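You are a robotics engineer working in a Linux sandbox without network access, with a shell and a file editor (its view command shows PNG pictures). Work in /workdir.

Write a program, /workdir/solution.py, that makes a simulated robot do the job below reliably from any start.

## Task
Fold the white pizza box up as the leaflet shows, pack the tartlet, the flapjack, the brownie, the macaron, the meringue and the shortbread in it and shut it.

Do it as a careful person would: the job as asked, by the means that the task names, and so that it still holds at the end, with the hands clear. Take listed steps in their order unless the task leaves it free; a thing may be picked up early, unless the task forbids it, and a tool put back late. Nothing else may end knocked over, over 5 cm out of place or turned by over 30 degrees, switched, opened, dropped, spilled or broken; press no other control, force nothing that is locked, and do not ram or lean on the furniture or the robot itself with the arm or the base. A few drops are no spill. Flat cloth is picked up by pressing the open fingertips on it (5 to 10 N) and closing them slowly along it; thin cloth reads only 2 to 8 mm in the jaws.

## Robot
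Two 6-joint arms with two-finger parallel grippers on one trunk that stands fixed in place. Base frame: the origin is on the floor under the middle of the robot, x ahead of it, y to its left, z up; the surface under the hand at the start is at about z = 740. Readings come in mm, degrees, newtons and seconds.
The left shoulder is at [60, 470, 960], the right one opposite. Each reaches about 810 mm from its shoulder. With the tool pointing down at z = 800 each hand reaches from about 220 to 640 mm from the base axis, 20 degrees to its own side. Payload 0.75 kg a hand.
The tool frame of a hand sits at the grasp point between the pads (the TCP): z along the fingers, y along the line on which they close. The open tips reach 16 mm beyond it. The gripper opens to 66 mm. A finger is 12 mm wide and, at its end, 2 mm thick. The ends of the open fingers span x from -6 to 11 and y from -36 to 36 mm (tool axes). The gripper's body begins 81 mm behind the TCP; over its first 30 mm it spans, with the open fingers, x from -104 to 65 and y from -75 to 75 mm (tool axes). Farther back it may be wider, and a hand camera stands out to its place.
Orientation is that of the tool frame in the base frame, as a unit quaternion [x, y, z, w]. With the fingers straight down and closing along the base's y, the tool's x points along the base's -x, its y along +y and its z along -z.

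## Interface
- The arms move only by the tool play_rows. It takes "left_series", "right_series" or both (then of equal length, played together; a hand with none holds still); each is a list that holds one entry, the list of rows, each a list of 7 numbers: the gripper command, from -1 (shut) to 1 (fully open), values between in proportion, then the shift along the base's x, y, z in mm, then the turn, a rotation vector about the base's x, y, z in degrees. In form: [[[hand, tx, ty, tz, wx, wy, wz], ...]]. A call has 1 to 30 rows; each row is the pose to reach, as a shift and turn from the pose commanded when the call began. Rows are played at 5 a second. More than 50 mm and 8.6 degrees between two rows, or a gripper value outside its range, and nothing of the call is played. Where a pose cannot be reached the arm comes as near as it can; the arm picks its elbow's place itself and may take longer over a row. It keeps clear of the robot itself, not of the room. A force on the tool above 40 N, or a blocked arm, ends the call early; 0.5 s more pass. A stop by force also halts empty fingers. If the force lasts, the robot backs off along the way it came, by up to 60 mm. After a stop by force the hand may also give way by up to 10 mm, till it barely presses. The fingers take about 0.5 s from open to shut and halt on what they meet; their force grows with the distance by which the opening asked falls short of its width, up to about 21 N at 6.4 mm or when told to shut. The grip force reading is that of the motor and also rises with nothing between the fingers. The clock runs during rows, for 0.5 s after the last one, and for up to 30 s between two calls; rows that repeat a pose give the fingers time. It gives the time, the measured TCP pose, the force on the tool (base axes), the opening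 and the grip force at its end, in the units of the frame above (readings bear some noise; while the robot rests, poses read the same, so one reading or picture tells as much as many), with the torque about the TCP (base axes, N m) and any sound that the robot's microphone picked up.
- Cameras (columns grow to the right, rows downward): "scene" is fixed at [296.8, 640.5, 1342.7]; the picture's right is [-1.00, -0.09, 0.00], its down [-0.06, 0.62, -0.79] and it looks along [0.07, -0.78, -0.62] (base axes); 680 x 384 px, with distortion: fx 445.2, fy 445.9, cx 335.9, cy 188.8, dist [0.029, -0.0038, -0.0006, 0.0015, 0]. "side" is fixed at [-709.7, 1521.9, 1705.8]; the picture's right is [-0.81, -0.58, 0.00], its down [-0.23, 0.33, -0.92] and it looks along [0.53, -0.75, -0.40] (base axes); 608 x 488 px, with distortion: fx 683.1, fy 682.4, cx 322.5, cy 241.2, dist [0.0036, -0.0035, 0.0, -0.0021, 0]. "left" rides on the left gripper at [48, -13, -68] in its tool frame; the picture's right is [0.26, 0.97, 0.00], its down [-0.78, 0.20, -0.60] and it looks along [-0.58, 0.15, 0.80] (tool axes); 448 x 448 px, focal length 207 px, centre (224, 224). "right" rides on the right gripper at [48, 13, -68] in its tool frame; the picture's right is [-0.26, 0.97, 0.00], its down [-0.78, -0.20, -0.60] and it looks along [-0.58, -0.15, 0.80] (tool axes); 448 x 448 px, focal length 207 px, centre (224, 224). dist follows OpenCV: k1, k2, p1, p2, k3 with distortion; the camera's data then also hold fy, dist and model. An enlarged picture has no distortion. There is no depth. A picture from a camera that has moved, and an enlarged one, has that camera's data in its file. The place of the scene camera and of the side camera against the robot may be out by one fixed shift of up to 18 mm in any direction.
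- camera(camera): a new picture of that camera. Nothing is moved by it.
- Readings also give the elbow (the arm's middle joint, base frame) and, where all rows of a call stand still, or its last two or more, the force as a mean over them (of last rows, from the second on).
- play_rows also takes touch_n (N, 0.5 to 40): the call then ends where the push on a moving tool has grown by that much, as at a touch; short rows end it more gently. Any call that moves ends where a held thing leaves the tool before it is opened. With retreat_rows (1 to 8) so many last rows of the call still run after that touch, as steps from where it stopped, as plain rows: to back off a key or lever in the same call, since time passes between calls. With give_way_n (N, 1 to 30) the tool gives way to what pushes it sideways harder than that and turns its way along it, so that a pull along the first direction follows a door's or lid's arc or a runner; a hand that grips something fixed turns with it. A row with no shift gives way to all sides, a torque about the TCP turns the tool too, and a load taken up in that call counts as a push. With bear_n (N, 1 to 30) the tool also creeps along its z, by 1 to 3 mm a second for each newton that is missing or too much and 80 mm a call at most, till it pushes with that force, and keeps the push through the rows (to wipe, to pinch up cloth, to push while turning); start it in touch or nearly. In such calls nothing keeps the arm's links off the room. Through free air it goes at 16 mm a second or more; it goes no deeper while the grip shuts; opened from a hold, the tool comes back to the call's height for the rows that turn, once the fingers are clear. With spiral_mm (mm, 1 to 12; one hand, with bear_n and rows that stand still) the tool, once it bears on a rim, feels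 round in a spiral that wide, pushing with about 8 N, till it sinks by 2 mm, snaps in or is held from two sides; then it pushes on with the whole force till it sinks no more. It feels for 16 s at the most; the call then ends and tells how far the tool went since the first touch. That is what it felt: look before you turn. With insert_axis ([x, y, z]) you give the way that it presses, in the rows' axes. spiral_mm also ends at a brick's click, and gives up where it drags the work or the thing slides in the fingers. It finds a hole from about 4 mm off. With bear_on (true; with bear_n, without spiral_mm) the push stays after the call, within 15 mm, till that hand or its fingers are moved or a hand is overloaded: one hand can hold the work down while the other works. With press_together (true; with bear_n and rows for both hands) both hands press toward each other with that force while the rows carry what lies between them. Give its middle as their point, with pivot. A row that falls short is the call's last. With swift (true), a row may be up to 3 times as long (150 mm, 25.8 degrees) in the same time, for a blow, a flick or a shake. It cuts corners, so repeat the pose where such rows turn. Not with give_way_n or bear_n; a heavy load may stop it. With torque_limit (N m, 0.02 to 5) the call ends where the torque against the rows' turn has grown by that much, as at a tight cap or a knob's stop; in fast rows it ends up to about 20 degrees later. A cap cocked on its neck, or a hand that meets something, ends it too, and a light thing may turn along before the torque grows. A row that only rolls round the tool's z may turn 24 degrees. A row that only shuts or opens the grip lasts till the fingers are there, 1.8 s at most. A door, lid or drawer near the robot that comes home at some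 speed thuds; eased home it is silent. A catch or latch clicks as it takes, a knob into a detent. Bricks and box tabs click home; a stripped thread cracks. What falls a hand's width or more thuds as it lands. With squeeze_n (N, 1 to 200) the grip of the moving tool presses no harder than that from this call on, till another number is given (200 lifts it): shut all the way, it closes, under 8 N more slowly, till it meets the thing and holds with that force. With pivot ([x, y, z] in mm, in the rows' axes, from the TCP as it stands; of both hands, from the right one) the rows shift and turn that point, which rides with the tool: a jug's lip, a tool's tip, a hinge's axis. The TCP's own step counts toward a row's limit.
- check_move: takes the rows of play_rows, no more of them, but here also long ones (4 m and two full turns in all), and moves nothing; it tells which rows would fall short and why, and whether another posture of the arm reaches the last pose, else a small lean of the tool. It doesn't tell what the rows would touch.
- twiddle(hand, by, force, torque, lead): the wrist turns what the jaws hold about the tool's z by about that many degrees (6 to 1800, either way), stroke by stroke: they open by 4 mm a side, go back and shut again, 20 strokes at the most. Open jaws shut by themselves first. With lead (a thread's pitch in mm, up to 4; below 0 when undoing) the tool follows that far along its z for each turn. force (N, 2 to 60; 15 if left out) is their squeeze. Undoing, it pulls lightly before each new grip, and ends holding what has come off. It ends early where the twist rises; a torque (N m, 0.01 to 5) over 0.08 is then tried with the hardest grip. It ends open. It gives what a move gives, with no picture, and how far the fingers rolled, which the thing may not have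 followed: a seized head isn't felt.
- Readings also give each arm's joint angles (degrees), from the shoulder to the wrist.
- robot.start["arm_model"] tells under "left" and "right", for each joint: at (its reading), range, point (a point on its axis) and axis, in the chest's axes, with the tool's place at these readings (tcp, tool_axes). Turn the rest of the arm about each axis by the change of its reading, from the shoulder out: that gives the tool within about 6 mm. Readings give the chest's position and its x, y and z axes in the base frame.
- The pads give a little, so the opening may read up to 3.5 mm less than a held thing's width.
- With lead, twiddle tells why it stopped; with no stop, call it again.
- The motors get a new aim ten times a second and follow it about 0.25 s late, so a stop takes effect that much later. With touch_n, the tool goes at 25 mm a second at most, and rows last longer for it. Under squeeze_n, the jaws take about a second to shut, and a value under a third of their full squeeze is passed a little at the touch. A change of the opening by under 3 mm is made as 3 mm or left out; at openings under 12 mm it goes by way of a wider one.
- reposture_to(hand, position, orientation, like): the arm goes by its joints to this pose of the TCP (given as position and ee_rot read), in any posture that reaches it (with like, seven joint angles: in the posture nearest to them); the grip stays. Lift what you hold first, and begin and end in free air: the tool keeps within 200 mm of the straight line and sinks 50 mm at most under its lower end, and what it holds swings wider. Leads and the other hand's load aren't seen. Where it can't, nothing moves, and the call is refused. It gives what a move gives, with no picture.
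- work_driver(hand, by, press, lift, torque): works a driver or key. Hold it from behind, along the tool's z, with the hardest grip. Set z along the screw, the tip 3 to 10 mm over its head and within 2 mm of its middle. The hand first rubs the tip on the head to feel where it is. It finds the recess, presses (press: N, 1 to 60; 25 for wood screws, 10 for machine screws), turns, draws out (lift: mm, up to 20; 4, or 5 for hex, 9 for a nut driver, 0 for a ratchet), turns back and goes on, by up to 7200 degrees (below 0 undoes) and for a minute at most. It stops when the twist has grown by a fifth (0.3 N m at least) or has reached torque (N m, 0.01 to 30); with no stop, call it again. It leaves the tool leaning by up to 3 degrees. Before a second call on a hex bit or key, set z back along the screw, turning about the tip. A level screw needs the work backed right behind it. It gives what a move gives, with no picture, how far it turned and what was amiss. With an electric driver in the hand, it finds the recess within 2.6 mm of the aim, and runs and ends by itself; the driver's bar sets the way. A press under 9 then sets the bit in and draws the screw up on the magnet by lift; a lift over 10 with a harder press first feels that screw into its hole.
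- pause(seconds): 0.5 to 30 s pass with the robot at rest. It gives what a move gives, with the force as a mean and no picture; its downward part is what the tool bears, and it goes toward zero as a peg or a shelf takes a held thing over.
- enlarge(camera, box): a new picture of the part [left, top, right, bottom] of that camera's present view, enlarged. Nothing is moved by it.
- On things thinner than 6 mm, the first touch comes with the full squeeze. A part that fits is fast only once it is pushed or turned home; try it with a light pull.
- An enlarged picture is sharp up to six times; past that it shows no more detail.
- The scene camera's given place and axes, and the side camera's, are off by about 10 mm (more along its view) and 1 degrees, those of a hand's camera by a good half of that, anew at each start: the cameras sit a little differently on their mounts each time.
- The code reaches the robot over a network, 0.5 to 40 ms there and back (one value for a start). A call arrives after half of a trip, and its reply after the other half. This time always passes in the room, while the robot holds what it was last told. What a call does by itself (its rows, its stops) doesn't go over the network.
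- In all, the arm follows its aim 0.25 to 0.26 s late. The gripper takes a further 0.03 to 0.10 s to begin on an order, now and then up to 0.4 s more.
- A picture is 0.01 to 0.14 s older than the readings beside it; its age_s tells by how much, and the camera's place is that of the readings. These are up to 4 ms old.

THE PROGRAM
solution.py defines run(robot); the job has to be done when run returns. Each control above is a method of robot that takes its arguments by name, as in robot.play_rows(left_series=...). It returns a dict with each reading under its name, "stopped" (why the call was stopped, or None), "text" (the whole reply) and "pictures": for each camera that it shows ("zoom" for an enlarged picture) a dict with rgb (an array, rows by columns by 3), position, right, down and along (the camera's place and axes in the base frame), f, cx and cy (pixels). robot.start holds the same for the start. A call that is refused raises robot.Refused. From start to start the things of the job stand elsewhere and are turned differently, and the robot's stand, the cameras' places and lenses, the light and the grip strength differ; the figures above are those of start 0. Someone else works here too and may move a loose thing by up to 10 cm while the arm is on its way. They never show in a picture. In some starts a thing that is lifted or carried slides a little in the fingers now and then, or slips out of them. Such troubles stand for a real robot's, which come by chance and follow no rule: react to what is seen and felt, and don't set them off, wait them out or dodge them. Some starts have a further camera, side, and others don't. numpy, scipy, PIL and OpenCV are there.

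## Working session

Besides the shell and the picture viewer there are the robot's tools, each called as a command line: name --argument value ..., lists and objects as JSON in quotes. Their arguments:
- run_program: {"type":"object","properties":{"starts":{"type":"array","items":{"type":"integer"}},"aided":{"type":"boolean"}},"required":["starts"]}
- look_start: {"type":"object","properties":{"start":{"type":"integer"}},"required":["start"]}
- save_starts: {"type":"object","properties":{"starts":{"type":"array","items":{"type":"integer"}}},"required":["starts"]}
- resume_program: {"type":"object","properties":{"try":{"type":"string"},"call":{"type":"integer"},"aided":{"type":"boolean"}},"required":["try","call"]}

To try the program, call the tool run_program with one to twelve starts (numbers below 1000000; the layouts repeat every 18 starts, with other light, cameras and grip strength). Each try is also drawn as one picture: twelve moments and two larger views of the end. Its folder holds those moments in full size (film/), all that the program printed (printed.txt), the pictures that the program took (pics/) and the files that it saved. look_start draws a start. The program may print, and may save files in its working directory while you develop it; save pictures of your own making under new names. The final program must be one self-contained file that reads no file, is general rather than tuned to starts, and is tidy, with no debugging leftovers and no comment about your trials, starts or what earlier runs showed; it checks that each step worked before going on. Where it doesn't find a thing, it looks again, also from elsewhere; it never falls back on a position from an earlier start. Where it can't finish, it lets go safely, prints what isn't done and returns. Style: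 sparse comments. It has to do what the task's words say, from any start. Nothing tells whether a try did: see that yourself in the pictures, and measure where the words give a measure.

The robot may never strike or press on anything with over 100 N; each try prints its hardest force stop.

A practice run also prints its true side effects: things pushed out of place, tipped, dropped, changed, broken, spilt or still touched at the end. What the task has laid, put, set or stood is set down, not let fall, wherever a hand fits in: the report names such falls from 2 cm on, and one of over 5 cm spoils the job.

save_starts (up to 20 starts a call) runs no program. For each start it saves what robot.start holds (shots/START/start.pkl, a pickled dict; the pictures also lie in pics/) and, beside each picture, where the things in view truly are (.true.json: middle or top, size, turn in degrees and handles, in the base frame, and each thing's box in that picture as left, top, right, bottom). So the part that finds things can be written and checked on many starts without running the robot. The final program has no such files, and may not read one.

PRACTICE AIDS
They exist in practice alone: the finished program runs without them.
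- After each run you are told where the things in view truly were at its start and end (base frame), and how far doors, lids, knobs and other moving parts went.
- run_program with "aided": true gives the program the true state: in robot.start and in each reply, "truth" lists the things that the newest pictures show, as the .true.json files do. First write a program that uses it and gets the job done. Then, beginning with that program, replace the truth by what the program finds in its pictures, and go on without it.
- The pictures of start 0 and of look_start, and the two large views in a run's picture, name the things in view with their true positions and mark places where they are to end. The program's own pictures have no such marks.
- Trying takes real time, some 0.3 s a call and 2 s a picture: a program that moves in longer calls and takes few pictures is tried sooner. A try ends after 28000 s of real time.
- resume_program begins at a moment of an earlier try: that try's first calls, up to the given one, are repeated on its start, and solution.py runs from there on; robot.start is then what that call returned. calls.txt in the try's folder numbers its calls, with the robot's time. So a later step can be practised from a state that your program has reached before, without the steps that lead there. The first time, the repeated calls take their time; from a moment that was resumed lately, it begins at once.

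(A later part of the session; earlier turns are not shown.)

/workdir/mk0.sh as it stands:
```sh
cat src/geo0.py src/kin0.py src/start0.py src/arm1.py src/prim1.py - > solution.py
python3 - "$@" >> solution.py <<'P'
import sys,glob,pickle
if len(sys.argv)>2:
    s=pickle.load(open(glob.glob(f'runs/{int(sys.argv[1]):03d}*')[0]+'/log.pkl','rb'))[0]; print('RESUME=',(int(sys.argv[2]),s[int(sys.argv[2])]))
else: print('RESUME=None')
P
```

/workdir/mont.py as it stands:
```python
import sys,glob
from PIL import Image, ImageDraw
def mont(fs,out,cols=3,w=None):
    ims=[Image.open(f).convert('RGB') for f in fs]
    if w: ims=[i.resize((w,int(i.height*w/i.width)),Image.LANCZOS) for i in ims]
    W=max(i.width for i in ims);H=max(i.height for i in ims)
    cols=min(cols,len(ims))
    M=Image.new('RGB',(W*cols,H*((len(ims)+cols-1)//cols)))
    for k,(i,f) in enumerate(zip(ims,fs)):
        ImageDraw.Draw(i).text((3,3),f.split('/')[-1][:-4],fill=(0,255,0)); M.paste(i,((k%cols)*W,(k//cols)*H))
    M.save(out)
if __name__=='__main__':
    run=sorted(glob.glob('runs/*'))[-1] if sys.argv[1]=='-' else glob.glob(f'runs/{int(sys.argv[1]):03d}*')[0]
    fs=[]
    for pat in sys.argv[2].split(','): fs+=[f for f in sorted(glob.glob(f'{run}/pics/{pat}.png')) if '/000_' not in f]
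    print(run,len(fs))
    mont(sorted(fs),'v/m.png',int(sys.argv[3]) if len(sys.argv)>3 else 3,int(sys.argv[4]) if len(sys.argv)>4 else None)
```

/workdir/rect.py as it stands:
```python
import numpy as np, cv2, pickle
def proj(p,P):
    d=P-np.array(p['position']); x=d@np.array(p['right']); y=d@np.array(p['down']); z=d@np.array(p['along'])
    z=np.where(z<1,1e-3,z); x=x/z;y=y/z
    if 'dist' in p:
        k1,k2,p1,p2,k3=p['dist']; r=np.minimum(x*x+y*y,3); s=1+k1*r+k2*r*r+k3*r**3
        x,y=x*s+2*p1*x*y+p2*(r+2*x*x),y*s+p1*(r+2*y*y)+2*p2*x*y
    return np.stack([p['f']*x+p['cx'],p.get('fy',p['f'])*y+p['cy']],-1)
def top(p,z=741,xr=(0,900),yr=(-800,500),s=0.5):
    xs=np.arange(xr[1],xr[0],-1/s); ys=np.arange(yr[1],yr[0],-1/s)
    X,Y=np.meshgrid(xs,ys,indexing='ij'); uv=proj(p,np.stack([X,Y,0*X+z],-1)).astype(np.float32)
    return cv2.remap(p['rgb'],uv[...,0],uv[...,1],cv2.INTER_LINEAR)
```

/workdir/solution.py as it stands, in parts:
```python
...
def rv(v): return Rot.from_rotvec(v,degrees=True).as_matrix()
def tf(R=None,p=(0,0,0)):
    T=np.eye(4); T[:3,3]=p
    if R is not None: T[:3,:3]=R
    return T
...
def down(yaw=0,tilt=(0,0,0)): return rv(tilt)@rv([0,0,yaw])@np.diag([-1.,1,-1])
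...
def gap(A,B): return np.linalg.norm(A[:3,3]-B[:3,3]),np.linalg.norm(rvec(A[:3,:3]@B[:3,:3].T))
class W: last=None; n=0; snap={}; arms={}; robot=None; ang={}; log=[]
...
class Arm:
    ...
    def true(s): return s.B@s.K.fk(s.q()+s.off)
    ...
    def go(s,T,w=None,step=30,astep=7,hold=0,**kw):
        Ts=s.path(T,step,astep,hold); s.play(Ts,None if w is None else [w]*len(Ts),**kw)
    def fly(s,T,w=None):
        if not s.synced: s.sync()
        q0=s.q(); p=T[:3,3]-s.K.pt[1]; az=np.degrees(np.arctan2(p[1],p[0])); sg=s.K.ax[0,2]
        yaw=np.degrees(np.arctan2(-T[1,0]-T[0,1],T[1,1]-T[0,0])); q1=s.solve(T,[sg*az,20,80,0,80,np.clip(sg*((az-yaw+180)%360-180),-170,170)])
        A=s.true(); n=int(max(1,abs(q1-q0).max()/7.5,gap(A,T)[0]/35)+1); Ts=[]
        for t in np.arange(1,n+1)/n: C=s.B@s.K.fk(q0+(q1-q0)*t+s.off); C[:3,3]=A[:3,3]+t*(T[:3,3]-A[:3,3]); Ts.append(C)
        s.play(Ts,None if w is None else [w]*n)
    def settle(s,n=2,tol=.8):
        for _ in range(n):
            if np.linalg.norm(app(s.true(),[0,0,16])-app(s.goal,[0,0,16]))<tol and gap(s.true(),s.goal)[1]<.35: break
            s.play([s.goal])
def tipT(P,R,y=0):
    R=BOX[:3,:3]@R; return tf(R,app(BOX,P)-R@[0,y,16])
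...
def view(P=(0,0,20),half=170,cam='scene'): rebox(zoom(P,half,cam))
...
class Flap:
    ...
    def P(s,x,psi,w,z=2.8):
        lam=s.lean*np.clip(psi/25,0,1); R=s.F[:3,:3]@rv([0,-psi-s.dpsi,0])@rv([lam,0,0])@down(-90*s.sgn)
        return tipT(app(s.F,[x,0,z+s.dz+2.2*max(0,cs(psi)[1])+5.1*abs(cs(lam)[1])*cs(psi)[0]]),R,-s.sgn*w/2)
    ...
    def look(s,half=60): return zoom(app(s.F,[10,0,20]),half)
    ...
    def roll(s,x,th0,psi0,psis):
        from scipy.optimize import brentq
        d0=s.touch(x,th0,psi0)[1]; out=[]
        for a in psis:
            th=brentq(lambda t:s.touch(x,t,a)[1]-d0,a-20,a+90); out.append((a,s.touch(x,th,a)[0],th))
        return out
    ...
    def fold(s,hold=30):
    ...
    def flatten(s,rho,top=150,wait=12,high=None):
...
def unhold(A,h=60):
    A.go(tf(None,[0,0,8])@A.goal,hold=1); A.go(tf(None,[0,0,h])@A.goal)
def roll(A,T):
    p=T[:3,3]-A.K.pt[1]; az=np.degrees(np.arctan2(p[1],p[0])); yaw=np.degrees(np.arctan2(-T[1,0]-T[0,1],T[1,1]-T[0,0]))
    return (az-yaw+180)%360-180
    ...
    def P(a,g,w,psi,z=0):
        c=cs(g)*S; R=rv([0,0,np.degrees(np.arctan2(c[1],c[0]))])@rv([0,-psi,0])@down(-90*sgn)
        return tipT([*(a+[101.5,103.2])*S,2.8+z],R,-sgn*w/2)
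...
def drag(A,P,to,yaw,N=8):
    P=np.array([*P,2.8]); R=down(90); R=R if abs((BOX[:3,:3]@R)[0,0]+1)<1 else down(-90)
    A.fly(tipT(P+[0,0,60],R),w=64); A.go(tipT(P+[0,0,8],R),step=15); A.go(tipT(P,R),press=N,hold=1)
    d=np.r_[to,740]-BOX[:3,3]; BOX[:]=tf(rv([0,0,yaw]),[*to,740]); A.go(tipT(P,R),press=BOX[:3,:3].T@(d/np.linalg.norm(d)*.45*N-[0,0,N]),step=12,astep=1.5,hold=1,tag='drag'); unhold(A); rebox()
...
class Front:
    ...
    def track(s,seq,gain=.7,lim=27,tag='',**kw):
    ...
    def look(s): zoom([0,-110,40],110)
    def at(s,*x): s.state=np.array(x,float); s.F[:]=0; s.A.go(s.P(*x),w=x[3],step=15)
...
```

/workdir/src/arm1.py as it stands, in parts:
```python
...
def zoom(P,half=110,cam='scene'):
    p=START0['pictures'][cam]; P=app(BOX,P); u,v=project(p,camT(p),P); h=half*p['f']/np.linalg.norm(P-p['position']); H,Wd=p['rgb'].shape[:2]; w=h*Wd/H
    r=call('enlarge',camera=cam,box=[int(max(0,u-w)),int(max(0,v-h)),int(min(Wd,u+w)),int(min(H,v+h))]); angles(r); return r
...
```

resume_program --try "052_start0" --call 339 --aided true

```text
start 0: the program ran to its end; ended at 555 s after 27 calls; force stops 0; side effects: tb box is still touched; tb box front is still touched; tb box inner is still touched; picture: runs/056_start0/film.png
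truly, at the start (base frame, mm): white pizza box middle [452.0, -228.0, 741.0], turned -175.0 degrees; tartlet middle [434.0, 248.0, 753.0], turned -114.0 degrees; white pizza box inside top [452.0, -230.0, 743.0], turned -175.0 degrees; flapjack middle [395.0, 176.0, 753.0], turned -30.0 degrees; brownie middle [510.0, 208.0, 754.0], turned -123.0 degrees; macaron middle [471.0, 135.0, 754.0], turned -111.0 degrees; meringue middle [586.0, 167.0, 754.0], turned -25.0 degrees; shortbread middle [547.0, 95.0, 752.0], turned -32.0 degrees; white pizza box right front ear middle [315.0, -108.0, 741.0], turned to -0.0 degrees (shut 90.0, open 0.0); white pizza box right side middle [327.0, -240.0, 741.0], turned to 0.0 degrees (shut 90.0, open 0.0); white pizza box front wall middle [440.0, -98.0, 741.0], turned to -0.0 degrees (shut 90.0, open 0.0); small baking tray middle [490.0, 171.0, 744.0], turned -118.0 degrees; white pizza box wall top middle [437.0, -70.0, 741.0], turned to 0.0 degrees (shut 90.0, open 0.0); white pizza box inner wall middle [435.0, -44.0, 741.0], turned to 0.0 degrees (shut 90.0, open 0.0); white pizza box right back ear middle [339.0, -369.0, 741.0], turned to 0.0 degrees (shut 90.0, open 0.0); white pizza box left front ear middle [564.0, -84.0, 741.0], turned to -0.0 degrees (shut 90.0, open 0.0)
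truly, at the end (base frame, mm): white pizza box middle [367.0, -144.0, 741.0], turned -178.0 degrees; tartlet middle [434.0, 248.0, 753.0], turned -114.0 degrees; white pizza box inside top [367.0, -146.0, 743.0], turned -178.0 degrees; flapjack middle [395.0, 176.0, 753.0], turned -30.0 degrees; brownie middle [510.0, 208.0, 754.0], turned -123.0 degrees; macaron middle [471.0, 135.0, 754.0], turned -111.0 degrees; meringue middle [586.0, 167.0, 754.0], turned -25.0 degrees; shortbread middle [547.0, 95.0, 752.0], turned -32.0 degrees; white pizza box front wall middle [362.0, -38.0, 766.0], turned to 90.4 degrees (shut 90.0, open 0.0); white pizza box inner wall middle [362.0, -44.0, 769.0], turned to 113.4 degrees (shut 90.0, open 0.0); white pizza box wall top middle [362.0, -42.0, 791.0], turned to 66.5 degrees (shut 90.0, open 0.0); white pizza box right side middle [265.0, -149.0, 766.0], turned to 90.0 degrees (shut 90.0, open 0.0); white pizza box back wall middle [372.0, -275.0, 741.0], turned to 0.1 degrees (shut 90.0, open 0.0); white pizza box left side middle [468.0, -140.0, 766.0], turned to 89.3 degrees (shut 90.0, open 0.0); white pizza box right back ear middle [295.0, -260.0, 765.0], turned to 69.2 degrees (shut 90.0, open 0.0); white pizza box left back ear middle [448.0, -254.0, 766.0], turned to 68.0 degrees (shut 90.0, open 0.0)
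truly, parts that move: white pizza box right front ear turns from 90 (shut) to 0 (open) degrees: -0 at the start, -0 to 89.5 on the way, 89.5 at the end; white pizza box right side turns from 90 (shut) to 0 (open) degrees: 0 at the start, 0 to 90 on the way, 90 at the end; white pizza box front wall turns from 90 (shut) to 0 (open) degrees: -0 at the start, -0 to 90.4 on the way, 90.4 at the end; white pizza box wall top turns from 90 (shut) to 0 (open) degrees: 0 at the start, 0 to 66.5 on the way, 66.5 at the end; white pizza box inner wall turns from 90 (shut) to 0 (open) degrees: 0 at the start, 0 to 113.4 on the way, 113.4 at the end; white pizza box right back ear turns from 90 (shut) to 0 (open) degrees: 0 at the start, 0 to 69.2 on the way, 69.2 at the end; white pizza box left front ear turns from 90 (shut) to 0 (open) degrees: -0 at the start, -0 to 89.5 on the way, 89.5 at the end; white pizza box back wall turns from 90 (shut) to 0 (open) degrees: 0.1 at the start, 0.1 to 0.1 on the way, 0.1 at the end
   [30 42 20 44] tip [15 32 42] ff [ 0 -3] F [ 1 -1  4] w 44.8
    {'wall top': 59.7, 'inner wall': 56.3, 'front wall': 82.9, 'right front ear': 88.7, 'left front ear': 88.7, 'right side': 86.1, 'left side': 86.0}
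   [20 49 12 36] tip [16 22 50] ff [ 0 -3] F [ 2 -2  4] w 36.2
    {'wall top': 57.0, 'inner wall': 54.4, 'front wall': 73.9, 'right front ear': 87.6, 'left front ear': 87.6}
   [14 52  5 26] tip [16 16 51] ff [ 0 -3] F [ 2 -4  4] w 26.9
    {'inner wall': 51.4, 'front wall': 76.5, 'right front ear': 88.0, 'left front ear': 88.0, 'right side': 86.5, 'left side': 86.4}
   [14 49  5 26] tip [16 16 49] ff [  0 -12] F [-1  2 11] w 26.9
    {'wall top': 59.2, 'inner wall': 54.3, 'right side': 86.8, 'left side': 86.7}
   [14 46  5 26] tip [16 16 49] ff [ -2 -20] F [ 0  0 23] w 26.9
    {}
   [13 43  5 24] tip [16 16 49] ff [ -5 -25] F [-1  4 34] w 26.9
    {'inner wall': 54.6}
   [12 40  5 20] tip [16 14 48] ff [ -8 -25] F [ 5 -4 30] w 25.0
    {'wall top': 56.2, 'inner wall': 59.5, 'front wall': 76.6}
   [12 36  5 18] tip [16 12 48] ff [ -8 -22] F [ 9 -9 32] w 21.4
    {'wall top': 55.6, 'inner wall': 62.8, 'front wall': 77.8, 'right front ear': 88.4, 'left front ear': 88.4, 'right side': 87.6, 'left side': 87.6}
   [24 16  5 30] tip [14 21 12] ff [-3 -4] F [ 2 -2  4] w 29.8
    {'front wall': 88.1, 'inner wall': 94.5, 'wall top': 66.1, 'right side': 90.0, 'left side': 89.4}
   [18 12  2 22] tip [14 17 10] ff [-2 -3] F [ 2 -3  3] w 22.4
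    {'front wall': 88.8, 'inner wall': 100.6}
   [13 10  0 16] tip [14 13  9] ff [-2 -2] F [ 3 -3  3] w 17.3
    {'front wall': 89.4, 'inner wall': 106.1}
   [ 9 10  0  6] tip [14  8  8] ff [-2 -2] F [ 4 -7  4] w 8.6
    {'front wall': 90.2, 'inner wall': 113.4, 'wall top': 66.5}
   [ 9 10  0  0] tip [14  8  8] ff [-2 -2] F [  7 -12   6] w 8.6
    {'front wall': 90.4}
    {}
    box [ 366.6 -144.4] -177.5 5
```

```bash
cd /workdir; sh mk0.sh 53 352 <<'E'
def main(R,L):
    f=Front(L,15); f.state=np.array([14,10,0,18.]); f.F[:]=0,-2,-3; f.dz=-2
    f.sgn=1 if abs(gap(f.P(*f.state),L.true())[1])<90 else -1
    for p in [(11,10,0,12),(8,10,0,0)]:
        f.track([p,p],.3,squeeze_n=10); f.look()
    unhold(R,70)
    Rr=rv([0,12,0])@rv([-45,0,0])@down(90); P=lambda y,z:tipT([68,y-106.6,z],Rr)
    R.go(P(50,90),w=0,tag='over'); R.go(P(3,66),step=15,tag='near'); R.settle(); f.look()
    for F in (5,12,18,24,30):
        R.go(P(3,54),press=F,hold=1,tag='press'); f.look(); print(W.last['text'].split('chest axes')[1][50:])
        if W.last['stopped']: break
    R.go(P(3,66)); R.go(P(50,90)); f.look()
    f.F[:]=0
    f.track([(14,10,0,20),(22,10,0,36)],0,squeeze_n=200); f.look()
    f.at(22,90,0,36); f.look()
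    view()
E
grep -v RESUME= solution.py | tail -1
```

```text
    view()
```

resume_program --try "053_start0" --call 352 --aided true

```text
start 0: the program ran to its end; ended at 566 s after 29 calls; force stops 0; side effects: none; picture: runs/057_start0/film.png
truly, at the start (base frame, mm): white pizza box middle [452.0, -228.0, 741.0], turned -175.0 degrees; tartlet middle [434.0, 248.0, 753.0], turned -114.0 degrees; white pizza box inside top [452.0, -230.0, 743.0], turned -175.0 degrees; flapjack middle [395.0, 176.0, 753.0], turned -30.0 degrees; brownie middle [510.0, 208.0, 754.0], turned -123.0 degrees; macaron middle [471.0, 135.0, 754.0], turned -111.0 degrees; meringue middle [586.0, 167.0, 754.0], turned -25.0 degrees; shortbread middle [547.0, 95.0, 752.0], turned -32.0 degrees; white pizza box right front ear middle [315.0, -108.0, 741.0], turned to -0.0 degrees (shut 90.0, open 0.0); white pizza box right side middle [327.0, -240.0, 741.0], turned to 0.0 degrees (shut 90.0, open 0.0); white pizza box front wall middle [440.0, -98.0, 741.0], turned to -0.0 degrees (shut 90.0, open 0.0); small baking tray middle [490.0, 171.0, 744.0], turned -118.0 degrees; white pizza box wall top middle [437.0, -70.0, 741.0], turned to 0.0 degrees (shut 90.0, open 0.0); white pizza box inner wall middle [435.0, -44.0, 741.0], turned to 0.0 degrees (shut 90.0, open 0.0); white pizza box right back ear middle [339.0, -369.0, 741.0], turned to 0.0 degrees (shut 90.0, open 0.0); white pizza box left front ear middle [564.0, -84.0, 741.0], turned to -0.0 degrees (shut 90.0, open 0.0)
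truly, at the end (base frame, mm): white pizza box middle [371.0, -143.0, 742.0], turned -178.0 degrees; tartlet middle [434.0, 248.0, 753.0], turned -114.0 degrees; white pizza box inside top [371.0, -144.0, 743.0], turned -178.0 degrees; flapjack middle [395.0, 176.0, 753.0], turned -30.0 degrees; brownie middle [510.0, 208.0, 754.0], turned -123.0 degrees; macaron middle [471.0, 135.0, 754.0], turned -111.0 degrees; meringue middle [586.0, 167.0, 754.0], turned -25.0 degrees; shortbread middle [547.0, 95.0, 752.0], turned -32.0 degrees; white pizza box wall top middle [367.0, -39.0, 790.0], turned to 79.7 degrees (shut 90.0, open 0.0); white pizza box inner wall middle [367.0, -43.0, 767.0], turned to 99.3 degrees (shut 90.0, open 0.0); white pizza box front wall middle [367.0, -36.0, 766.0], turned to 89.5 degrees (shut 90.0, open 0.0); white pizza box right side middle [269.0, -147.0, 766.0], turned to 88.8 degrees (shut 90.0, open 0.0); white pizza box right front ear middle [294.0, -42.0, 766.0], turned to 89.6 degrees (shut 90.0, open 0.0); white pizza box right back ear middle [298.0, -258.0, 766.0], turned to 69.2 degrees (shut 90.0, open 0.0); white pizza box left side middle [473.0, -139.0, 766.0], turned to 88.8 degrees (shut 90.0, open 0.0); white pizza box back wall middle [376.0, -273.0, 742.0], turned to -0.0 degrees (shut 90.0, open 0.0)
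truly, parts that move: white pizza box right front ear turns from 90 (shut) to 0 (open) degrees: -0 at the start, -0 to 89.6 on the way, 89.6 at the end; white pizza box right side turns from 90 (shut) to 0 (open) degrees: 0 at the start, 0 to 88.8 on the way, 88.8 at the end; white pizza box front wall turns from 90 (shut) to 0 (open) degrees: -0 at the start, -0 to 90 on the way, 89.5 at the end; white pizza box wall top turns from 90 (shut) to 0 (open) degrees: 0 at the start, 0 to 81.1 on the way, 79.7 at the end; white pizza box inner wall turns from 90 (shut) to 0 (open) degrees: 0 at the start, 0 to 110.7 on the way, 99.3 at the end; white pizza box right back ear turns from 90 (shut) to 0 (open) degrees: 0 at the start, 0 to 69.2 on the way, 69.2 at the end; white pizza box left front ear turns from 90 (shut) to 0 (open) degrees: -0 at the start, -0 to -0 on the way, -0 at the end; white pizza box back wall turns from 90 (shut) to 0 (open) degrees: 0.1 at the start, -1.2 to 0.1 on the way, -0 at the end
   [11 10  0 12] tip [14 11  7] ff [-2 -3] F [0 2 3] w 12.5
    {'front wall': 89.6, 'inner wall': 106.9, 'wall top': 68.9, 'right side': 88.1, 'left side': 88.1}
   [ 8 10  0  0] tip [14  8  7] ff [-2 -2] F [ 5 -9  5] w 9.0
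    {'front wall': 90.0, 'inner wall': 110.5, 'wall top': 69.5, 'right side': 88.3, 'left side': 88.3}
#359 r over [ 69 -58  89] e [ 0.7 -1.5 -0.5] 0.6 F [0 0 1] w 0.0 16.3 
#360 r near [ 61 -93  62] e [-7.4 10.6 -4.1] 2.0 F [2 9 0] w 0.0 16.6 
    {'inner wall': 110.7, 'wall top': 69.3}
#364 r press [ 65 -99  49] e [-3.3  4.8 -5. ] 1.2 F [1 9 6] w 0.0 16.8 
    {}
0.0, 1.0]]
stops so far: 1, the hardest at 40 N
#366 r press [ 65 -99  48] e [-3.3  4.6 -5.6] 1.2 F [ 3 11 14] w 0.0 16.7 
    {'inner wall': 110.5, 'wall top': 69.6}
3, -0.0001, 1.0]]
stops so far: 1, the hardest at 40 N
#368 r press [ 65 -99  48] e [-3.4  4.5 -6. ] 1.3 F [ 2 12 20] w 0.0 16.6 
    {'inner wall': 109.7, 'wall top': 70.4}
3, -0.0001, 1.0]]
stops so far: 1, the hardest at 40 N
#370 r press [ 64 -99  47] e [-3.5  4.5 -6.5] 1.4 F [ 3 12 24] w 0.0 16.0 
    {'front wall': 89.7, 'inner wall': 104.6, 'wall top': 75.7, 'right side': 88.6, 'left side': 88.6, 'back wall': -1.2} ('tilt', 1)
3, -0.0001, 1.0]]
stops so far: 1, the hardest at 40 N
#372 r press [ 64 -99  47] e [-3.7  4.6 -7.2] 1.5 F [ 4 15 29] w 0.0 16.2  heard: click, click
    {'inner wall': 99.6, 'wall top': 80.9, 'right side': 88.8, 'left side': 88.8, 'back wall': -0.8} ('tilt', 1)
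4, -0.0001, 1.0]]
heard: click, click
stops so far: 1, the hardest at 40 N
    {'inner wall': 99.4, 'wall top': 81.1, 'back wall': -0.0}
   [22 10  0 36] tip [14 20  8] ff [0 0] F [-4  7 -1] w 35.8
    {'wall top': 79.7}
    {}
    {}
    box [ 371.  -142.6] -177.9 5
```

```bash
cd /workdir; python3 -c "import pickle;print(sorted(pickle.load(open('runs/057_start0/log.pkl','rb'))[0])[-3:])"; sh mk0.sh 57 381 <<'E'
def main(R,L):
    L.go(tf(None,[0,0,60])@L.goal); L.fly(tf(down(-60),[100,170,1050]))
    drag(R,(0,200),(435,-130),-178,14); view((0,200,20),250)
    f=Flap(R,'right lid wing',(98.3,270),0,39.1,1); print('roll',roll(R,f.P(0,0,50)))
    f.fold(0); view((0,200,20),250)
    f.flatten(W.ang['right lid wing'],high=70); view((0,200,20),250)
E
grep -v RESUME= solution.py | tail -1
```

```text
[377, 379, 381]
    f.flatten(W.ang['right lid wing'],high=70); view((0,200,20),250)
```

resume_program --try "057_start0" --call 381 --aided true

```text
start 0: the program ran to its end; ended at 670 s after 76 calls; force stops 0; side effects: none; picture: runs/058_start0/film.png
truly, at the start (base frame, mm): white pizza box middle [452.0, -228.0, 741.0], turned -175.0 degrees; tartlet middle [434.0, 248.0, 753.0], turned -114.0 degrees; white pizza box inside top [452.0, -230.0, 743.0], turned -175.0 degrees; flapjack middle [395.0, 176.0, 753.0], turned -30.0 degrees; brownie middle [510.0, 208.0, 754.0], turned -123.0 degrees; macaron middle [471.0, 135.0, 754.0], turned -111.0 degrees; meringue middle [586.0, 167.0, 754.0], turned -25.0 degrees; shortbread middle [547.0, 95.0, 752.0], turned -32.0 degrees; white pizza box right front ear middle [315.0, -108.0, 741.0], turned to -0.0 degrees (shut 90.0, open 0.0); white pizza box right side middle [327.0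, -240.0, 741.0], turned to 0.0 degrees (shut 90.0, open 0.0); white pizza box front wall middle [440.0, -98.0, 741.0], turned to -0.0 degrees (shut 90.0, open 0.0); small baking tray middle [490.0, 171.0, 744.0], turned -118.0 degrees; white pizza box wall top middle [437.0, -70.0, 741.0], turned to 0.0 degrees (shut 90.0, open 0.0); white pizza box inner wall middle [435.0, -44.0, 741.0], turned to 0.0 degrees (shut 90.0, open 0.0); white pizza box right back ear middle [339.0, -369.0, 741.0], turned to 0.0 degrees (shut 90.0, open 0.0); white pizza box left front ear middle [564.0, -84.0, 741.0], turned to -0.0 degrees (shut 90.0, open 0.0)
truly, at the end (base frame, mm): white pizza box middle [436.0, -126.0, 742.0], turned -176.0 degrees; tartlet middle [434.0, 248.0, 753.0], turned -114.0 degrees; white pizza box inside top [436.0, -128.0, 743.0], turned -176.0 degrees; flapjack middle [395.0, 176.0, 753.0], turned -30.0 degrees; brownie middle [510.0, 208.0, 754.0], turned -123.0 degrees; macaron middle [471.0, 135.0, 754.0], turned -111.0 degrees; meringue middle [586.0, 167.0, 754.0], turned -25.0 degrees; shortbread middle [547.0, 95.0, 752.0], turned -32.0 degrees; white pizza box right lid wing middle [359.0, -392.0, 760.0], turned to 94.9 degrees (shut 90.0, open 0.0); white pizza box lid middle [454.0, -382.0, 741.0], turned to 0.0 degrees (shut 90.0, open 0.0); white pizza box lid flap middle [463.0, -503.0, 742.0], turned to 0.9 degrees (shut 90.0, open 0.0); white pizza box right back ear middle [367.0, -244.0, 766.0], turned to 69.1 degrees (shut 90.0, open 0.0); white pizza box back wall middle [445.0, -257.0, 742.0], turned to -0.1 degrees (shut 90.0, open 0.0); white pizza box left lid wing middle [570.0, -377.0, 742.0], turned to 0.7 degrees (shut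 90.0, open 0.0); white pizza box left back ear middle [521.0, -234.0, 766.0], turned to 67.8 degrees (shut 90.0, open 0.0); white pizza box right side middle [334.0, -133.0, 766.0], turned to 88.7 degrees (shut 90.0, open 0.0)
truly, parts that move: white pizza box right front ear turns from 90 (shut) to 0 (open) degrees: -0 at the start, -0 to -0 on the way, -0 at the end; white pizza box right side turns from 90 (shut) to 0 (open) degrees: 0 at the start, 0 to 88.8 on the way, 88.7 at the end; white pizza box front wall turns from 90 (shut) to 0 (open) degrees: -0 at the start, -0 to 90 on the way, 89.5 at the end; white pizza box wall top turns from 90 (shut) to 0 (open) degrees: 0 at the start, 0 to 81.1 on the way, 79.7 at the end; white pizza box inner wall turns from 90 (shut) to 0 (open) degrees: 0 at the start, 0 to 110.7 on the way, 99.3 at the end; white pizza box right back ear turns from 90 (shut) to 0 (open) degrees: 0 at the start, 0 to 69.2 on the way, 69.1 at the end; white pizza box left front ear turns from 90 (shut) to 0 (open) degrees: -0 at the start, -0 to -0 on the way, -0 at the end; white pizza box back wall turns from 90 (shut) to 0 (open) degrees: 0.1 at the start, -1.2 to 0.1 on the way, -0.1 at the end
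#387 r drag [  1 199   3] e [ 0.6 -1.3  0. ] 0.6 F [12  1 18] w 65.3 3.9 
    {'left lid wing': 0.8, 'right lid wing': 0.7, 'lid flap': 0.8}
    box [ 413.9 -129.5] -175.8 4
    {}
    box [ 413.9 -129.5] -175.8 4
roll -80.27466451105043
   dz 0.0 dpsi 0.2
   x -1.1 seat -0.1 0.0 bias -6 -2.6 -1:51.5/28 3:51.2/29 9:50.9/26 15:50.2/22 21:49.3/21 25:48.6/21
    {'right lid wing': 37.0}
    {'right lid wing': 13.6}
    box [ 418.  -128.9] -176.0 4
   x 2.5 seat 0.8 0.0 bias -5 -4.5 10:48.3/19 22:37.1/12 35:36.8/20 48:36.2/16
    {'right lid wing': 56.2}
    {'right lid wing': 24.2}
    box [ 426.5 -126.7] -175.4 4
   x -2.7 seat 1.0 -0.0 bias -4 -8.3 10:33.3/9 22:33.0/18 35:32.6/16 48:28.5/19
    {'right lid wing': 79.3}
#435 r shut [ 76 266  13] e [-2.9 -4.2  7.9] 1.5 F [ 2 -1 21] w 2.6 21.5 
#436 r pinch [ 76 266  13] e [-0.8 -4.1  7.1] 1.3 F [ 5 -1 16] w 2.6 20.9 
    {'right lid wing': 144.6}
    {'right lid wing': 77.9}
    box [ 434.3 -130.3] -178.4 4
    {}
    box [ 434.3 -130.3] -178.4 4
#447 r over [ 74 268   9] e [ 1.9 -2.2 -0.3] 0.8 F [ 1 -2 18] w 17.0 0.0 
    {'right lid wing': 147.7}
#449 r flat [ 71 268   5] e [ 8.  -1.7 -0.7] 1.5 F [11  1 28] w 27.8 0.0 
    {'right lid wing': 157.7}
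    {'right lid wing': 158.3}
    {'right lid wing': 94.9}
    box [ 436.2 -125.9] -175.9 4
```

```bash
cd /workdir; python3 -c "import pickle;print(sorted(pickle.load(open('runs/058_start0/log.pkl','rb'))[0])[-3:])"; sh mk0.sh 58 457 <<'E'
def main(R,L):
    f=Flap(R,'left lid wing',(-98.3,270),180,39.1,-1); print('roll',roll(R,f.P(0,0,50)))
    f.fold(0); view((0,200,20),250)
    f.flatten(W.ang['left lid wing'],high=70); view((0,200,20),250)
    f=Flap(R,'lid flap',(0,357.4),90,39.6,-1); print('roll',roll(R,f.P(0,0,50)))
    f.fold(0); view((0,200,20),250)
E
grep -v RESUME= solution.py | tail -1
```

```text
[455, 456, 457]
    f.fold(0); view((0,200,20),250)
```

resume_program --try "058_start0" --call 457 --aided true

```text
start 0: the program ran to its end; ended at 955 s after 239 calls; force stops 1, the hardest at 49 N; side effects: none; picture: runs/059_start0/film.png
truly, at the start (base frame, mm): white pizza box middle [452.0, -228.0, 741.0], turned -175.0 degrees; tartlet middle [434.0, 248.0, 753.0], turned -114.0 degrees; white pizza box inside top [452.0, -230.0, 743.0], turned -175.0 degrees; flapjack middle [395.0, 176.0, 753.0], turned -30.0 degrees; brownie middle [510.0, 208.0, 754.0], turned -123.0 degrees; macaron middle [471.0, 135.0, 754.0], turned -111.0 degrees; meringue middle [586.0, 167.0, 754.0], turned -25.0 degrees; shortbread middle [547.0, 95.0, 752.0], turned -32.0 degrees; white pizza box right front ear middle [315.0, -108.0, 741.0], turned to -0.0 degrees (shut 90.0, open 0.0); white pizza box right side middle [327.0, -240.0, 741.0], turned to 0.0 degrees (shut 90.0, open 0.0); white pizza box front wall middle [440.0, -98.0, 741.0], turned to -0.0 degrees (shut 90.0, open 0.0); small baking tray middle [490.0, 171.0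, 744.0], turned -118.0 degrees; white pizza box wall top middle [437.0, -70.0, 741.0], turned to 0.0 degrees (shut 90.0, open 0.0); white pizza box inner wall middle [435.0, -44.0, 741.0], turned to 0.0 degrees (shut 90.0, open 0.0); white pizza box right back ear middle [339.0, -369.0, 741.0], turned to 0.0 degrees (shut 90.0, open 0.0); white pizza box left front ear middle [564.0, -84.0, 741.0], turned to -0.0 degrees (shut 90.0, open 0.0)
truly, at the end (base frame, mm): white pizza box middle [402.0, -61.0, 742.0], turned 175.0 degrees; tartlet middle [434.0, 248.0, 753.0], turned -114.0 degrees; white pizza box inside top [402.0, -62.0, 743.0], turned 175.0 degrees; flapjack middle [395.0, 176.0, 753.0], turned -30.0 degrees; brownie middle [510.0, 208.0, 754.0], turned -123.0 degrees; macaron middle [471.0, 135.0, 754.0], turned -111.0 degrees; meringue middle [586.0, 167.0, 754.0], turned -25.0 degrees; shortbread middle [547.0, 95.0, 752.0], turned -32.0 degrees; white pizza box lid flap middle [370.0, -423.0, 760.0], turned to 71.0 degrees (shut 90.0, open 0.0); white pizza box lid middle [379.0, -316.0, 741.0], turned to 0.0 degrees (shut 90.0, open 0.0); white pizza box right lid wing middle [284.0, -311.0, 760.0], turned to 94.2 degrees (shut 90.0, open 0.0); white pizza box left lid wing middle [484.0, -328.0, 759.0], turned to 63.7 degrees (shut 90.0, open 0.0); white pizza box back wall middle [390.0, -191.0, 742.0], turned to -0.0 degrees (shut 90.0, open 0.0); white pizza box right back ear middle [315.0, -166.0, 766.0], turned to 68.4 degrees (shut 90.0, open 0.0); white pizza box left back ear middle [469.0, -181.0, 766.0], turned to 67.2 degrees (shut 90.0, open 0.0); white pizza box right front ear middle [338.0, 49.0, 766.0], turned to 89.6 degrees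 (shut 90.0, open 0.0)
truly, parts that move: white pizza box right front ear turns from 90 (shut) to 0 (open) degrees: -0 at the start, -0 to 89.6 on the way, 89.6 at the end; white pizza box right side turns from 90 (shut) to 0 (open) degrees: 0 at the start, 0 to 88.8 on the way, 88.7 at the end; white pizza box front wall turns from 90 (shut) to 0 (open) degrees: -0 at the start, -0 to 89.5 on the way, 89.5 at the end; white pizza box wall top turns from 90 (shut) to 0 (open) degrees: 0 at the start, 0 to 79.7 on the way, 79.7 at the end; white pizza box inner wall turns from 90 (shut) to 0 (open) degrees: 0 at the start, 0 to 99.3 on the way, 99.3 at the end; white pizza box right back ear turns from 90 (shut) to 0 (open) degrees: 0 at the start, 0 to 69.2 on the way, 68.4 at the end; white pizza box left front ear turns from 90 (shut) to 0 (open) degrees: -0 at the start, -0 to -0 on the way, -0 at the end; white pizza box left side turns from 90 (shut) to 0 (open) degrees: 88.8 at the start, 88.7 to 88.8 on the way, 88.7 at the end
 {'left lid wing': 43.7, 'back wall': -0.5}
    {'left lid wing': 26.3}
    box [ 405.  -120.3] 180.0 3
   x 2.1 seat 0.2 -0.0 bias 4 -7.4 -1:46.1/19 3:45.4/20 9:43.8/19
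    {'left lid wing': 45.0}
    {'left lid wing': 26.3}
    box [ 402.9 -119.3] 179.6 3
   x 8.7 seat 1.8 -0.1 bias -5 -6.4 10:33.9/11 22:32.3/18 35:31.7/17 48:31.0/20
    {'left lid wing': 80.1}
    {'left lid wing': 39.9}
    box [ 400.9 -118.4] 178.5 3
   x 18.1 seat 1.6 -0.2 bias 6 -17.9 10:23.0/19 22:3.8/11 35:2.9/0 48:2.9/3
    {'left lid wing': 113.1}
#565 r pinch [-102  265    5] e [ 0.9 -5.1 -1.3] 19.6 F [-4  0  7] w 2.2 20.9 
    {'left lid wing': 117.5}
    {'left lid wing': 62.5}
    box [ 409.1 -114. ] 178.2 3
    {}
    box [ 409.1 -114. ] 178.2 3
#576 r over [-77 276   7] e [-3.9  5.6 -2.7] 17.4 F [-1  0  7] w 19.2 2.4 
    {'left lid wing': 98.9}
#578 r flat [-68 278   4] e [ 0.1  8.1 -2.6] 19.5 F [-6 -1 17] w 30.4 1.5 
    {'left lid wing': 64.0}
    {}
    {}
    box [ 398.  -111.1] 174.1 3
roll 1.813102943653007
#588 r  [ 10 372  13] e [10.1 -1.8  7.4] 20.3 F [-1 -2  6] w 56.3 0.1 stopped in row 5 (right hand): the force on the tool passed its limit 
   dz 1.4 dpsi 1.3
   x -7.5 seat 0.4 0.1 bias 7 -21.3
    {'lid flap': -0.2}
    {}
    box [ 398.9 -113.1] 173.7 4
   x -6.9 seat -1.7 -1.4 bias 14 -0.8 -1:53.8/16 3:53.4/13 9:52.8/21 15:34.6/12
    {'lid flap': 5.6}
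    {}
    box [ 399.9 -106.2] 173.7 4
   x -6.1 seat -1.5 -1.4 bias 9 -1.2 -1:53.1/18 3:52.8/20 9:52.2/20 15:51.5/22 21:42.2/14
    {'lid flap': 34.4}
    {'lid flap': 14.0}
    box [403.  -92.6] 173.4 4
   x -6.2 seat -1.6 -1.6 bias 10 -1.2 -1:53.1/19 3:52.8/18 9:51.5/21 15:50.6/21 21:36.5/14
    {'lid flap': 37.6}
    {'lid flap': 18.9}
    box [405.  -78.8] 173.6 4
   x -5.6 seat -1.1 -1.4 bias 10 -0.8 -1:53.4/21 3:52.5/17 9:51.2/19 15:42.2/17
    {'lid flap': 44.1}
    {'lid flap': 20.6}
    box [405.9 -70.3] 173.5 4
   x -5.3 seat -1.6 -1.4 bias 6 -1.2 -1:53.1/23 3:52.2/18 9:50.6/21 15:41.9/20
    {'lid flap': 46.0}
    {'lid flap': 21.5}
    box [406.9 -61.2] 173.7 4
   x 10.9 seat 0.3 -1.6 bias 3 -6.3 10:34.9/12 22:34.6/20 35:34.2/19 48:33.3/19
    {'lid flap': 73.3}
    {'lid flap': 33.8}
    box [404.  -57.8] 174.0 4
   x 10.9 seat 0.4 -1.5 bias 5 -17.5 10:4.2/7 22:2.9/15 35:2.9/9 48:3.8/10
    {'lid flap': 130.0}
#690 r pinch [  1 354   5] e [ 1.2 -0.1 -2.5] 0.9 F [ 6  2 11] w 2.2 20.7 
    {'lid flap': 134.0}
    {'lid flap': 71.0}
    box [402.  -61.1] 174.8 4
    {}
    box [401.9 -61. ] 174.8 3
```

```bash
cd /workdir; head -60 runs/059_start0/printed.txt | cut -c1-200; python3 -c "
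from mont import mont;import glob
f=sorted(glob.glob('runs/059_start0/pics/*zoom.png'));print(len(f))
mont([f[i] for i in (0,1,-17,-14,-3,-1)],'v/m.png',3,450)"
```

```text
roll -84.91015005409501
   dz 0.6 dpsi 0.4
   x 3.2 seat 0.1 0.2 bias -2 -3.2 -1:50.6/22 3:50.6/20 9:49.9/21 15:49.3/21 21:48.6/23 25:22.7/21
    {'left lid wing': 13.4, 'back wall': -0.5, 'right lid wing': 94.7}
    {}
    box [ 431.  -125.5] -176.7 3
   x -0.3 seat 0.2 -0.1 bias 7 -1.3 -1:52.5/17 3:51.8/19 9:51.2/21 15:49.9/20 21:48.6/21 25:41.0/17
    {'left lid wing': 45.6}
    {'left lid wing': 22.5}
    box [ 421.  -123.8] -177.4 3
   x 0.2 seat 0.2 0.2 bias 5 -5.1 -1:48.6/18 3:47.7/18 9:46.4/20 15:40.0/18
    {'left lid wing': 47.3}
    {'left lid wing': 22.7}
    box [ 412.9 -123.4] -178.2 3
   x 3.5 seat -0.3 -0.1 bias 5 -5.1 -1:48.3/21 3:47.7/20 9:46.4/21 15:44.8/19 21:36.8/18
    {'left lid wing': 53.8}
    {'left lid wing': 26.3}
    box [ 408.  -121.3] -178.9 3
   x 6.5 seat -0.1 0.2 bias 5 -8.3 -1:45.1/20 3:44.2/20 9:35.8/14
    {'left lid wing': 43.7, 'back wall': -0.5}
    {'left lid wing': 26.3}
    box [ 405.  -120.3] 180.0 3
   x 2.1 seat 0.2 -0.0 bias 4 -7.4 -1:46.1/19 3:45.4/20 9:43.8/19
    {'left lid wing': 45.0}
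    {'left lid wing': 26.3}
    box [ 402.9 -119.3] 179.6 3
   x 8.7 seat 1.8 -0.1 bias -5 -6.4 10:33.9/11 22:32.3/18 35:31.7/17 48:31.0/20
    {'left lid wing': 80.1}
    {'left lid wing': 39.9}
    box [ 400.9 -118.4] 178.5 3
   x 18.1 seat 1.6 -0.2 bias 6 -17.9 10:23.0/19 22:3.8/11 35:2.9/0 48:2.9/3
    {'left lid wing': 113.1}
#565 r pinch [-102  265    5] e [ 0.9 -5.1 -1.3] 19.6 F [-4  0  7] w 2.2 20.9 
    {'left lid wing': 117.5}
    {'left lid wing': 62.5}
    box [ 409.1 -114. ] 178.2 3
    {}
    box [ 409.1 -114. ] 178.2 3
#576 r over [-77 276   7] e [-3.9  5.6 -2.7] 17.4 F [-1  0  7] w 19.2 2.4 
    {'left lid wing': 98.9}
#578 r flat [-68 278   4] e [ 0.1  8.1 -2.6] 19.5 F [-6 -1 17] w 30.4 1.5 
    {'left lid wing': 64.0}
    {}
    {}
    box [ 398.  -111.1] 174.1 3
roll 1.813102943653007
#588 r  [ 10 372  13] e [10.1 -1.8  7.4] 20.3 F [-1 -2  6] w 56.3 0.1 stopped in row 5 (right hand): the force on the tool passed its limit 
   dz 1.4 dpsi 1.3
   x -7.5 seat 0.4 0.1 bias 7 -21.3
    {'lid flap': -0.2}
    {}
    box [ 398.9 -113.1] 173.7 4
   x -6.9 seat -1.7 -1.4 bias 14 -0.8 -1:53.8/16 3:53.4/13 9:52.8/21 15:34.6/12
    {'lid flap': 5.6}
    {}
    box [ 399.9 -106.2] 173.7 4
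   x -6.1 seat -1.5 -1.4 bias 9 -1.2 -1:53.1/18 3:52.8/20 9:52.2/20 15:51.5/22 21:42.2/14
    {'lid flap': 34.4}
    {'lid flap': 14.0}
    box [403.  -92.6] 173.4 4
25
```

View /workdir/v/m.png

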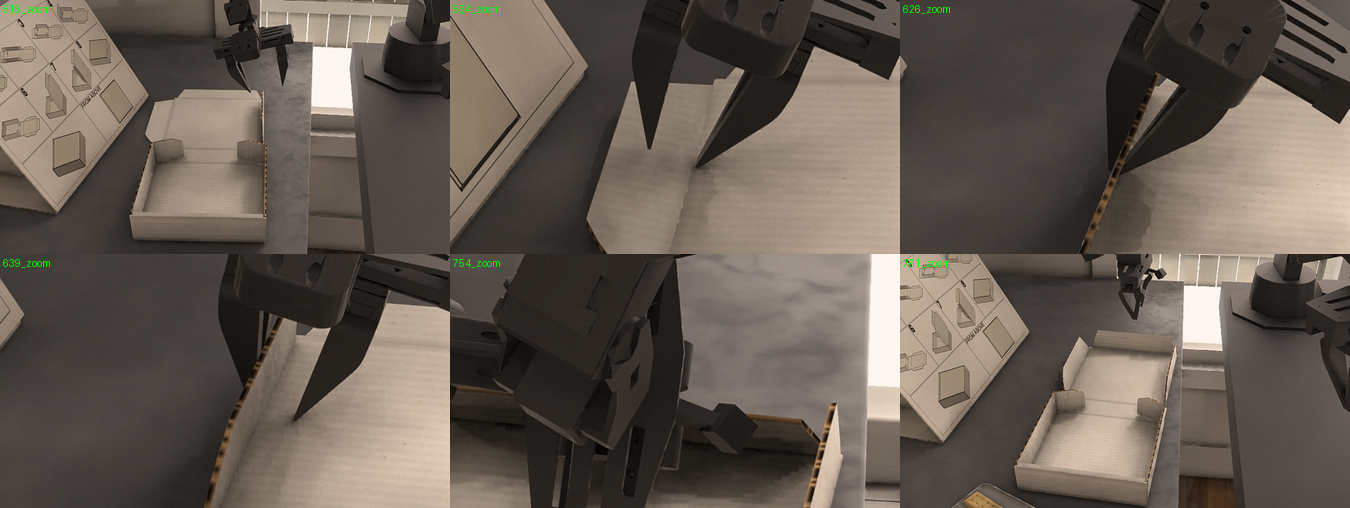

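```bash
cd /workdir; python3 -c "import pickle;print(sorted(pickle.load(open('runs/059_start0/log.pkl','rb'))[0])[-3:])"; sh mk0.sh 59 696 <<'E'
def main(R,L):
    print(W.last['right_joint angles'])
    drag(R,(0,200),(425,-100),-180,14); view((0,200,20),250)
    f=Flap(R,'left lid wing',(-98.3,270),180,39.1,-1,lean=-15)
    f.flatten(W.ang['left lid wing'],high=70); view((0,200,20),250); print(W.last['right_joint angles'])
E
grep -v RESUME= solution.py | tail -1
```

```text
[694, 695, 696]
    f.flatten(W.ang['left lid wing'],high=70); view((0,200,20),250); print(W.last['right_joint angles'])
```

```bash
cd /workdir; cat lay.py; cat tools_truth.py; ls v
```

```text
import numpy as np, cv2, pickle,sys
exec(open('src/geo0.py').read())
from rect import top
from tools_truth import truth
tp=np.load('truepose.npy'); print(tp.shape)
ims=[]
s=.33
for n in range(18):
    st=pickle.load(open(f'shots/{n}/start.pkl','rb'))
    im=top(st['pictures']['scene'],741,(50,900),(-850,500),s).copy()
    px=lambda P:np.stack([(500-np.asarray(P)[...,1])*s,(900-np.asarray(P)[...,0])*s],-1).astype(np.int32)
    B=tf(rv([0,0,tp[n][2]]),[*tp[n][:2],740])
    cv2.polylines(im,[px(app(B,np.c_[OUT,0*OUT[:,0]]))],1,(0,255,0))
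    t=truth(n)
    if 'small baking tray' in t:
        k=t['small baking tray']; T=tf(rv([0,0,k['yaw']]),k['centre']); a,b=np.array(k['size'][:2])/2
        cv2.polylines(im,[px(app(T,[[a,b,0],[-a,b,0],[-a,-b,0],[a,-b,0]]))],1,(255,255,0))
    for y in (470,-470):
        for D,c in ((620,(255,0,0)),(720,(255,0,255))): cv2.circle(im,tuple(map(int,px([60,y]))),int(D*s),c)
    cv2.putText(im,str(n),(5,20),0,.7,(0,255,255),2)
    ims.append(im)
M=np.vstack([np.hstack(ims[i:i+3]) for i in range(0,18,3)])
cv2.imwrite('v/lay.png',M[...,::-1]); print(M.shape)
import json,glob
def truth(n):
    d={}
    for f in glob.glob(f'/workdir/shots/{n}/pics/*.true.json'):
        for t in json.load(open(f))['things']:
            d.setdefault(t['name'],t)
    return d
lay.png
leaf0.png
leaf1.png
m.png
p.png
rect5.npy
scenes_a.png
scenes_b.png
tops.png
```

resume_program --try "059_start0" --call 696 --aided true

```text
start 0: the program ran to its end; ended at 996 s after 24 calls; force stops 1, the hardest at 49 N; side effects: none; picture: runs/060_start0/film.png
truly, at the start (base frame, mm): white pizza box middle [452.0, -228.0, 741.0], turned -175.0 degrees; tartlet middle [434.0, 248.0, 753.0], turned -114.0 degrees; white pizza box inside top [452.0, -230.0, 743.0], turned -175.0 degrees; flapjack middle [395.0, 176.0, 753.0], turned -30.0 degrees; brownie middle [510.0, 208.0, 754.0], turned -123.0 degrees; macaron middle [471.0, 135.0, 754.0], turned -111.0 degrees; meringue middle [586.0, 167.0, 754.0], turned -25.0 degrees; shortbread middle [547.0, 95.0, 752.0], turned -32.0 degrees; white pizza box right front ear middle [315.0, -108.0, 741.0], turned to -0.0 degrees (shut 90.0, open 0.0); white pizza box right side middle [327.0, -240.0, 741.0], turned to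 0.0 degrees (shut 90.0, open 0.0); white pizza box front wall middle [440.0, -98.0, 741.0], turned to -0.0 degrees (shut 90.0, open 0.0); small baking tray middle [490.0, 171.0, 744.0], turned -118.0 degrees; white pizza box wall top middle [437.0, -70.0, 741.0], turned to 0.0 degrees (shut 90.0, open 0.0); white pizza box inner wall middle [435.0, -44.0, 741.0], turned to 0.0 degrees (shut 90.0, open 0.0); white pizza box right back ear middle [339.0, -369.0, 741.0], turned to 0.0 degrees (shut 90.0, open 0.0); white pizza box left front ear middle [564.0, -84.0, 741.0], turned to -0.0 degrees (shut 90.0, open 0.0)
truly, at the end (base frame, mm): white pizza box middle [410.0, -83.0, 742.0], turned 173.0 degrees; tartlet middle [434.0, 248.0, 753.0], turned -114.0 degrees; white pizza box inside top [410.0, -84.0, 743.0], turned 173.0 degrees; flapjack middle [395.0, 176.0, 753.0], turned -30.0 degrees; brownie middle [510.0, 208.0, 754.0], turned -123.0 degrees; macaron middle [471.0, 135.0, 754.0], turned -111.0 degrees; meringue middle [586.0, 167.0, 754.0], turned -25.0 degrees; shortbread middle [547.0, 95.0, 752.0], turned -32.0 degrees; white pizza box left lid wing middle [482.0, -353.0, 759.0], turned to 70.5 degrees (shut 90.0, open 0.0); white pizza box lid middle [380.0, -337.0, 741.0], turned to 0.1 degrees (shut 90.0, open 0.0); white pizza box left back ear middle [473.0, -205.0, 766.0], turned to 67.2 degrees (shut 90.0, open 0.0); white pizza box lid flap middle [367.0, -444.0, 760.0], turned to 70.9 degrees (shut 90.0, open 0.0); white pizza box back wall middle [395.0, -213.0, 742.0], turned to -0.1 degrees (shut 90.0, open 0.0); white pizza box right lid wing middle [284.0, -329.0, 760.0], turned to 94.1 degrees (shut 90.0, open 0.0); box leaflet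 middle [740.0, -283.0, 873.0], turned -98.0 degrees; white pizza box right back ear middle [320.0, -186.0, 766.0], turned to 68.4 degrees (shut 90.0, open 0.0)
truly, parts that move: white pizza box right front ear turns from 90 (shut) to 0 (open) degrees: -0 at the start, -0 to 89.6 on the way, 89.6 at the end; white pizza box right side turns from 90 (shut) to 0 (open) degrees: 0 at the start, 0 to 88.7 on the way, 88.7 at the end; white pizza box front wall turns from 90 (shut) to 0 (open) degrees: -0 at the start, -0 to -0 on the way, -0 at the end; white pizza box wall top turns from 90 (shut) to 0 (open) degrees: 0 at the start, 0 to 0 on the way, 0 at the end; white pizza box inner wall turns from 90 (shut) to 0 (open) degrees: 0 at the start, 0 to 0 on the way, 0 at the end; white pizza box right back ear turns from 90 (shut) to 0 (open) degrees: 0 at the start, 0 to 69.1 on the way, 68.4 at the end; white pizza box left front ear turns from 90 (shut) to 0 (open) degrees: -0 at the start, -0 to -0 on the way, -0 at the end; white pizza box right lid wing turns from 90 (shut) to 0 (open) degrees: 94.9 at the start, 94.1 to 94.9 on the way, 94.1 at the end
[4.3, 8.3, 0.0, 126.0, 2.5, 48.7, 10.3]
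#701 r drag [  4 196   3] e [ 3.8 -4.   0.1] 1.0 F [ 8 -5 15] w 62.7 0.0 
    {}
    box [425.9 -88.8] 177.8 4
    {}
    box [425.9 -88.8] 177.8 4
#710 r over [-73 271  11] e [-1.   1.2  0.7] 0.4 F [-4  0 10] w 20.2 3.4 
    {'left lid wing': 131.6}
#712 r flat [-64 273   5] e [-0.4  3.1 -1. ] 0.3 F [-1  1 18] w 28.5 0.1 
    {'left lid wing': 88.3}
    {'left lid wing': 87.6}
    {'left lid wing': 70.5}
    box [410.1 -82.9] 173.3 3
[17.6, 26.6, 0.0, 100.7, -15.7, 46.1, -56.1]
```

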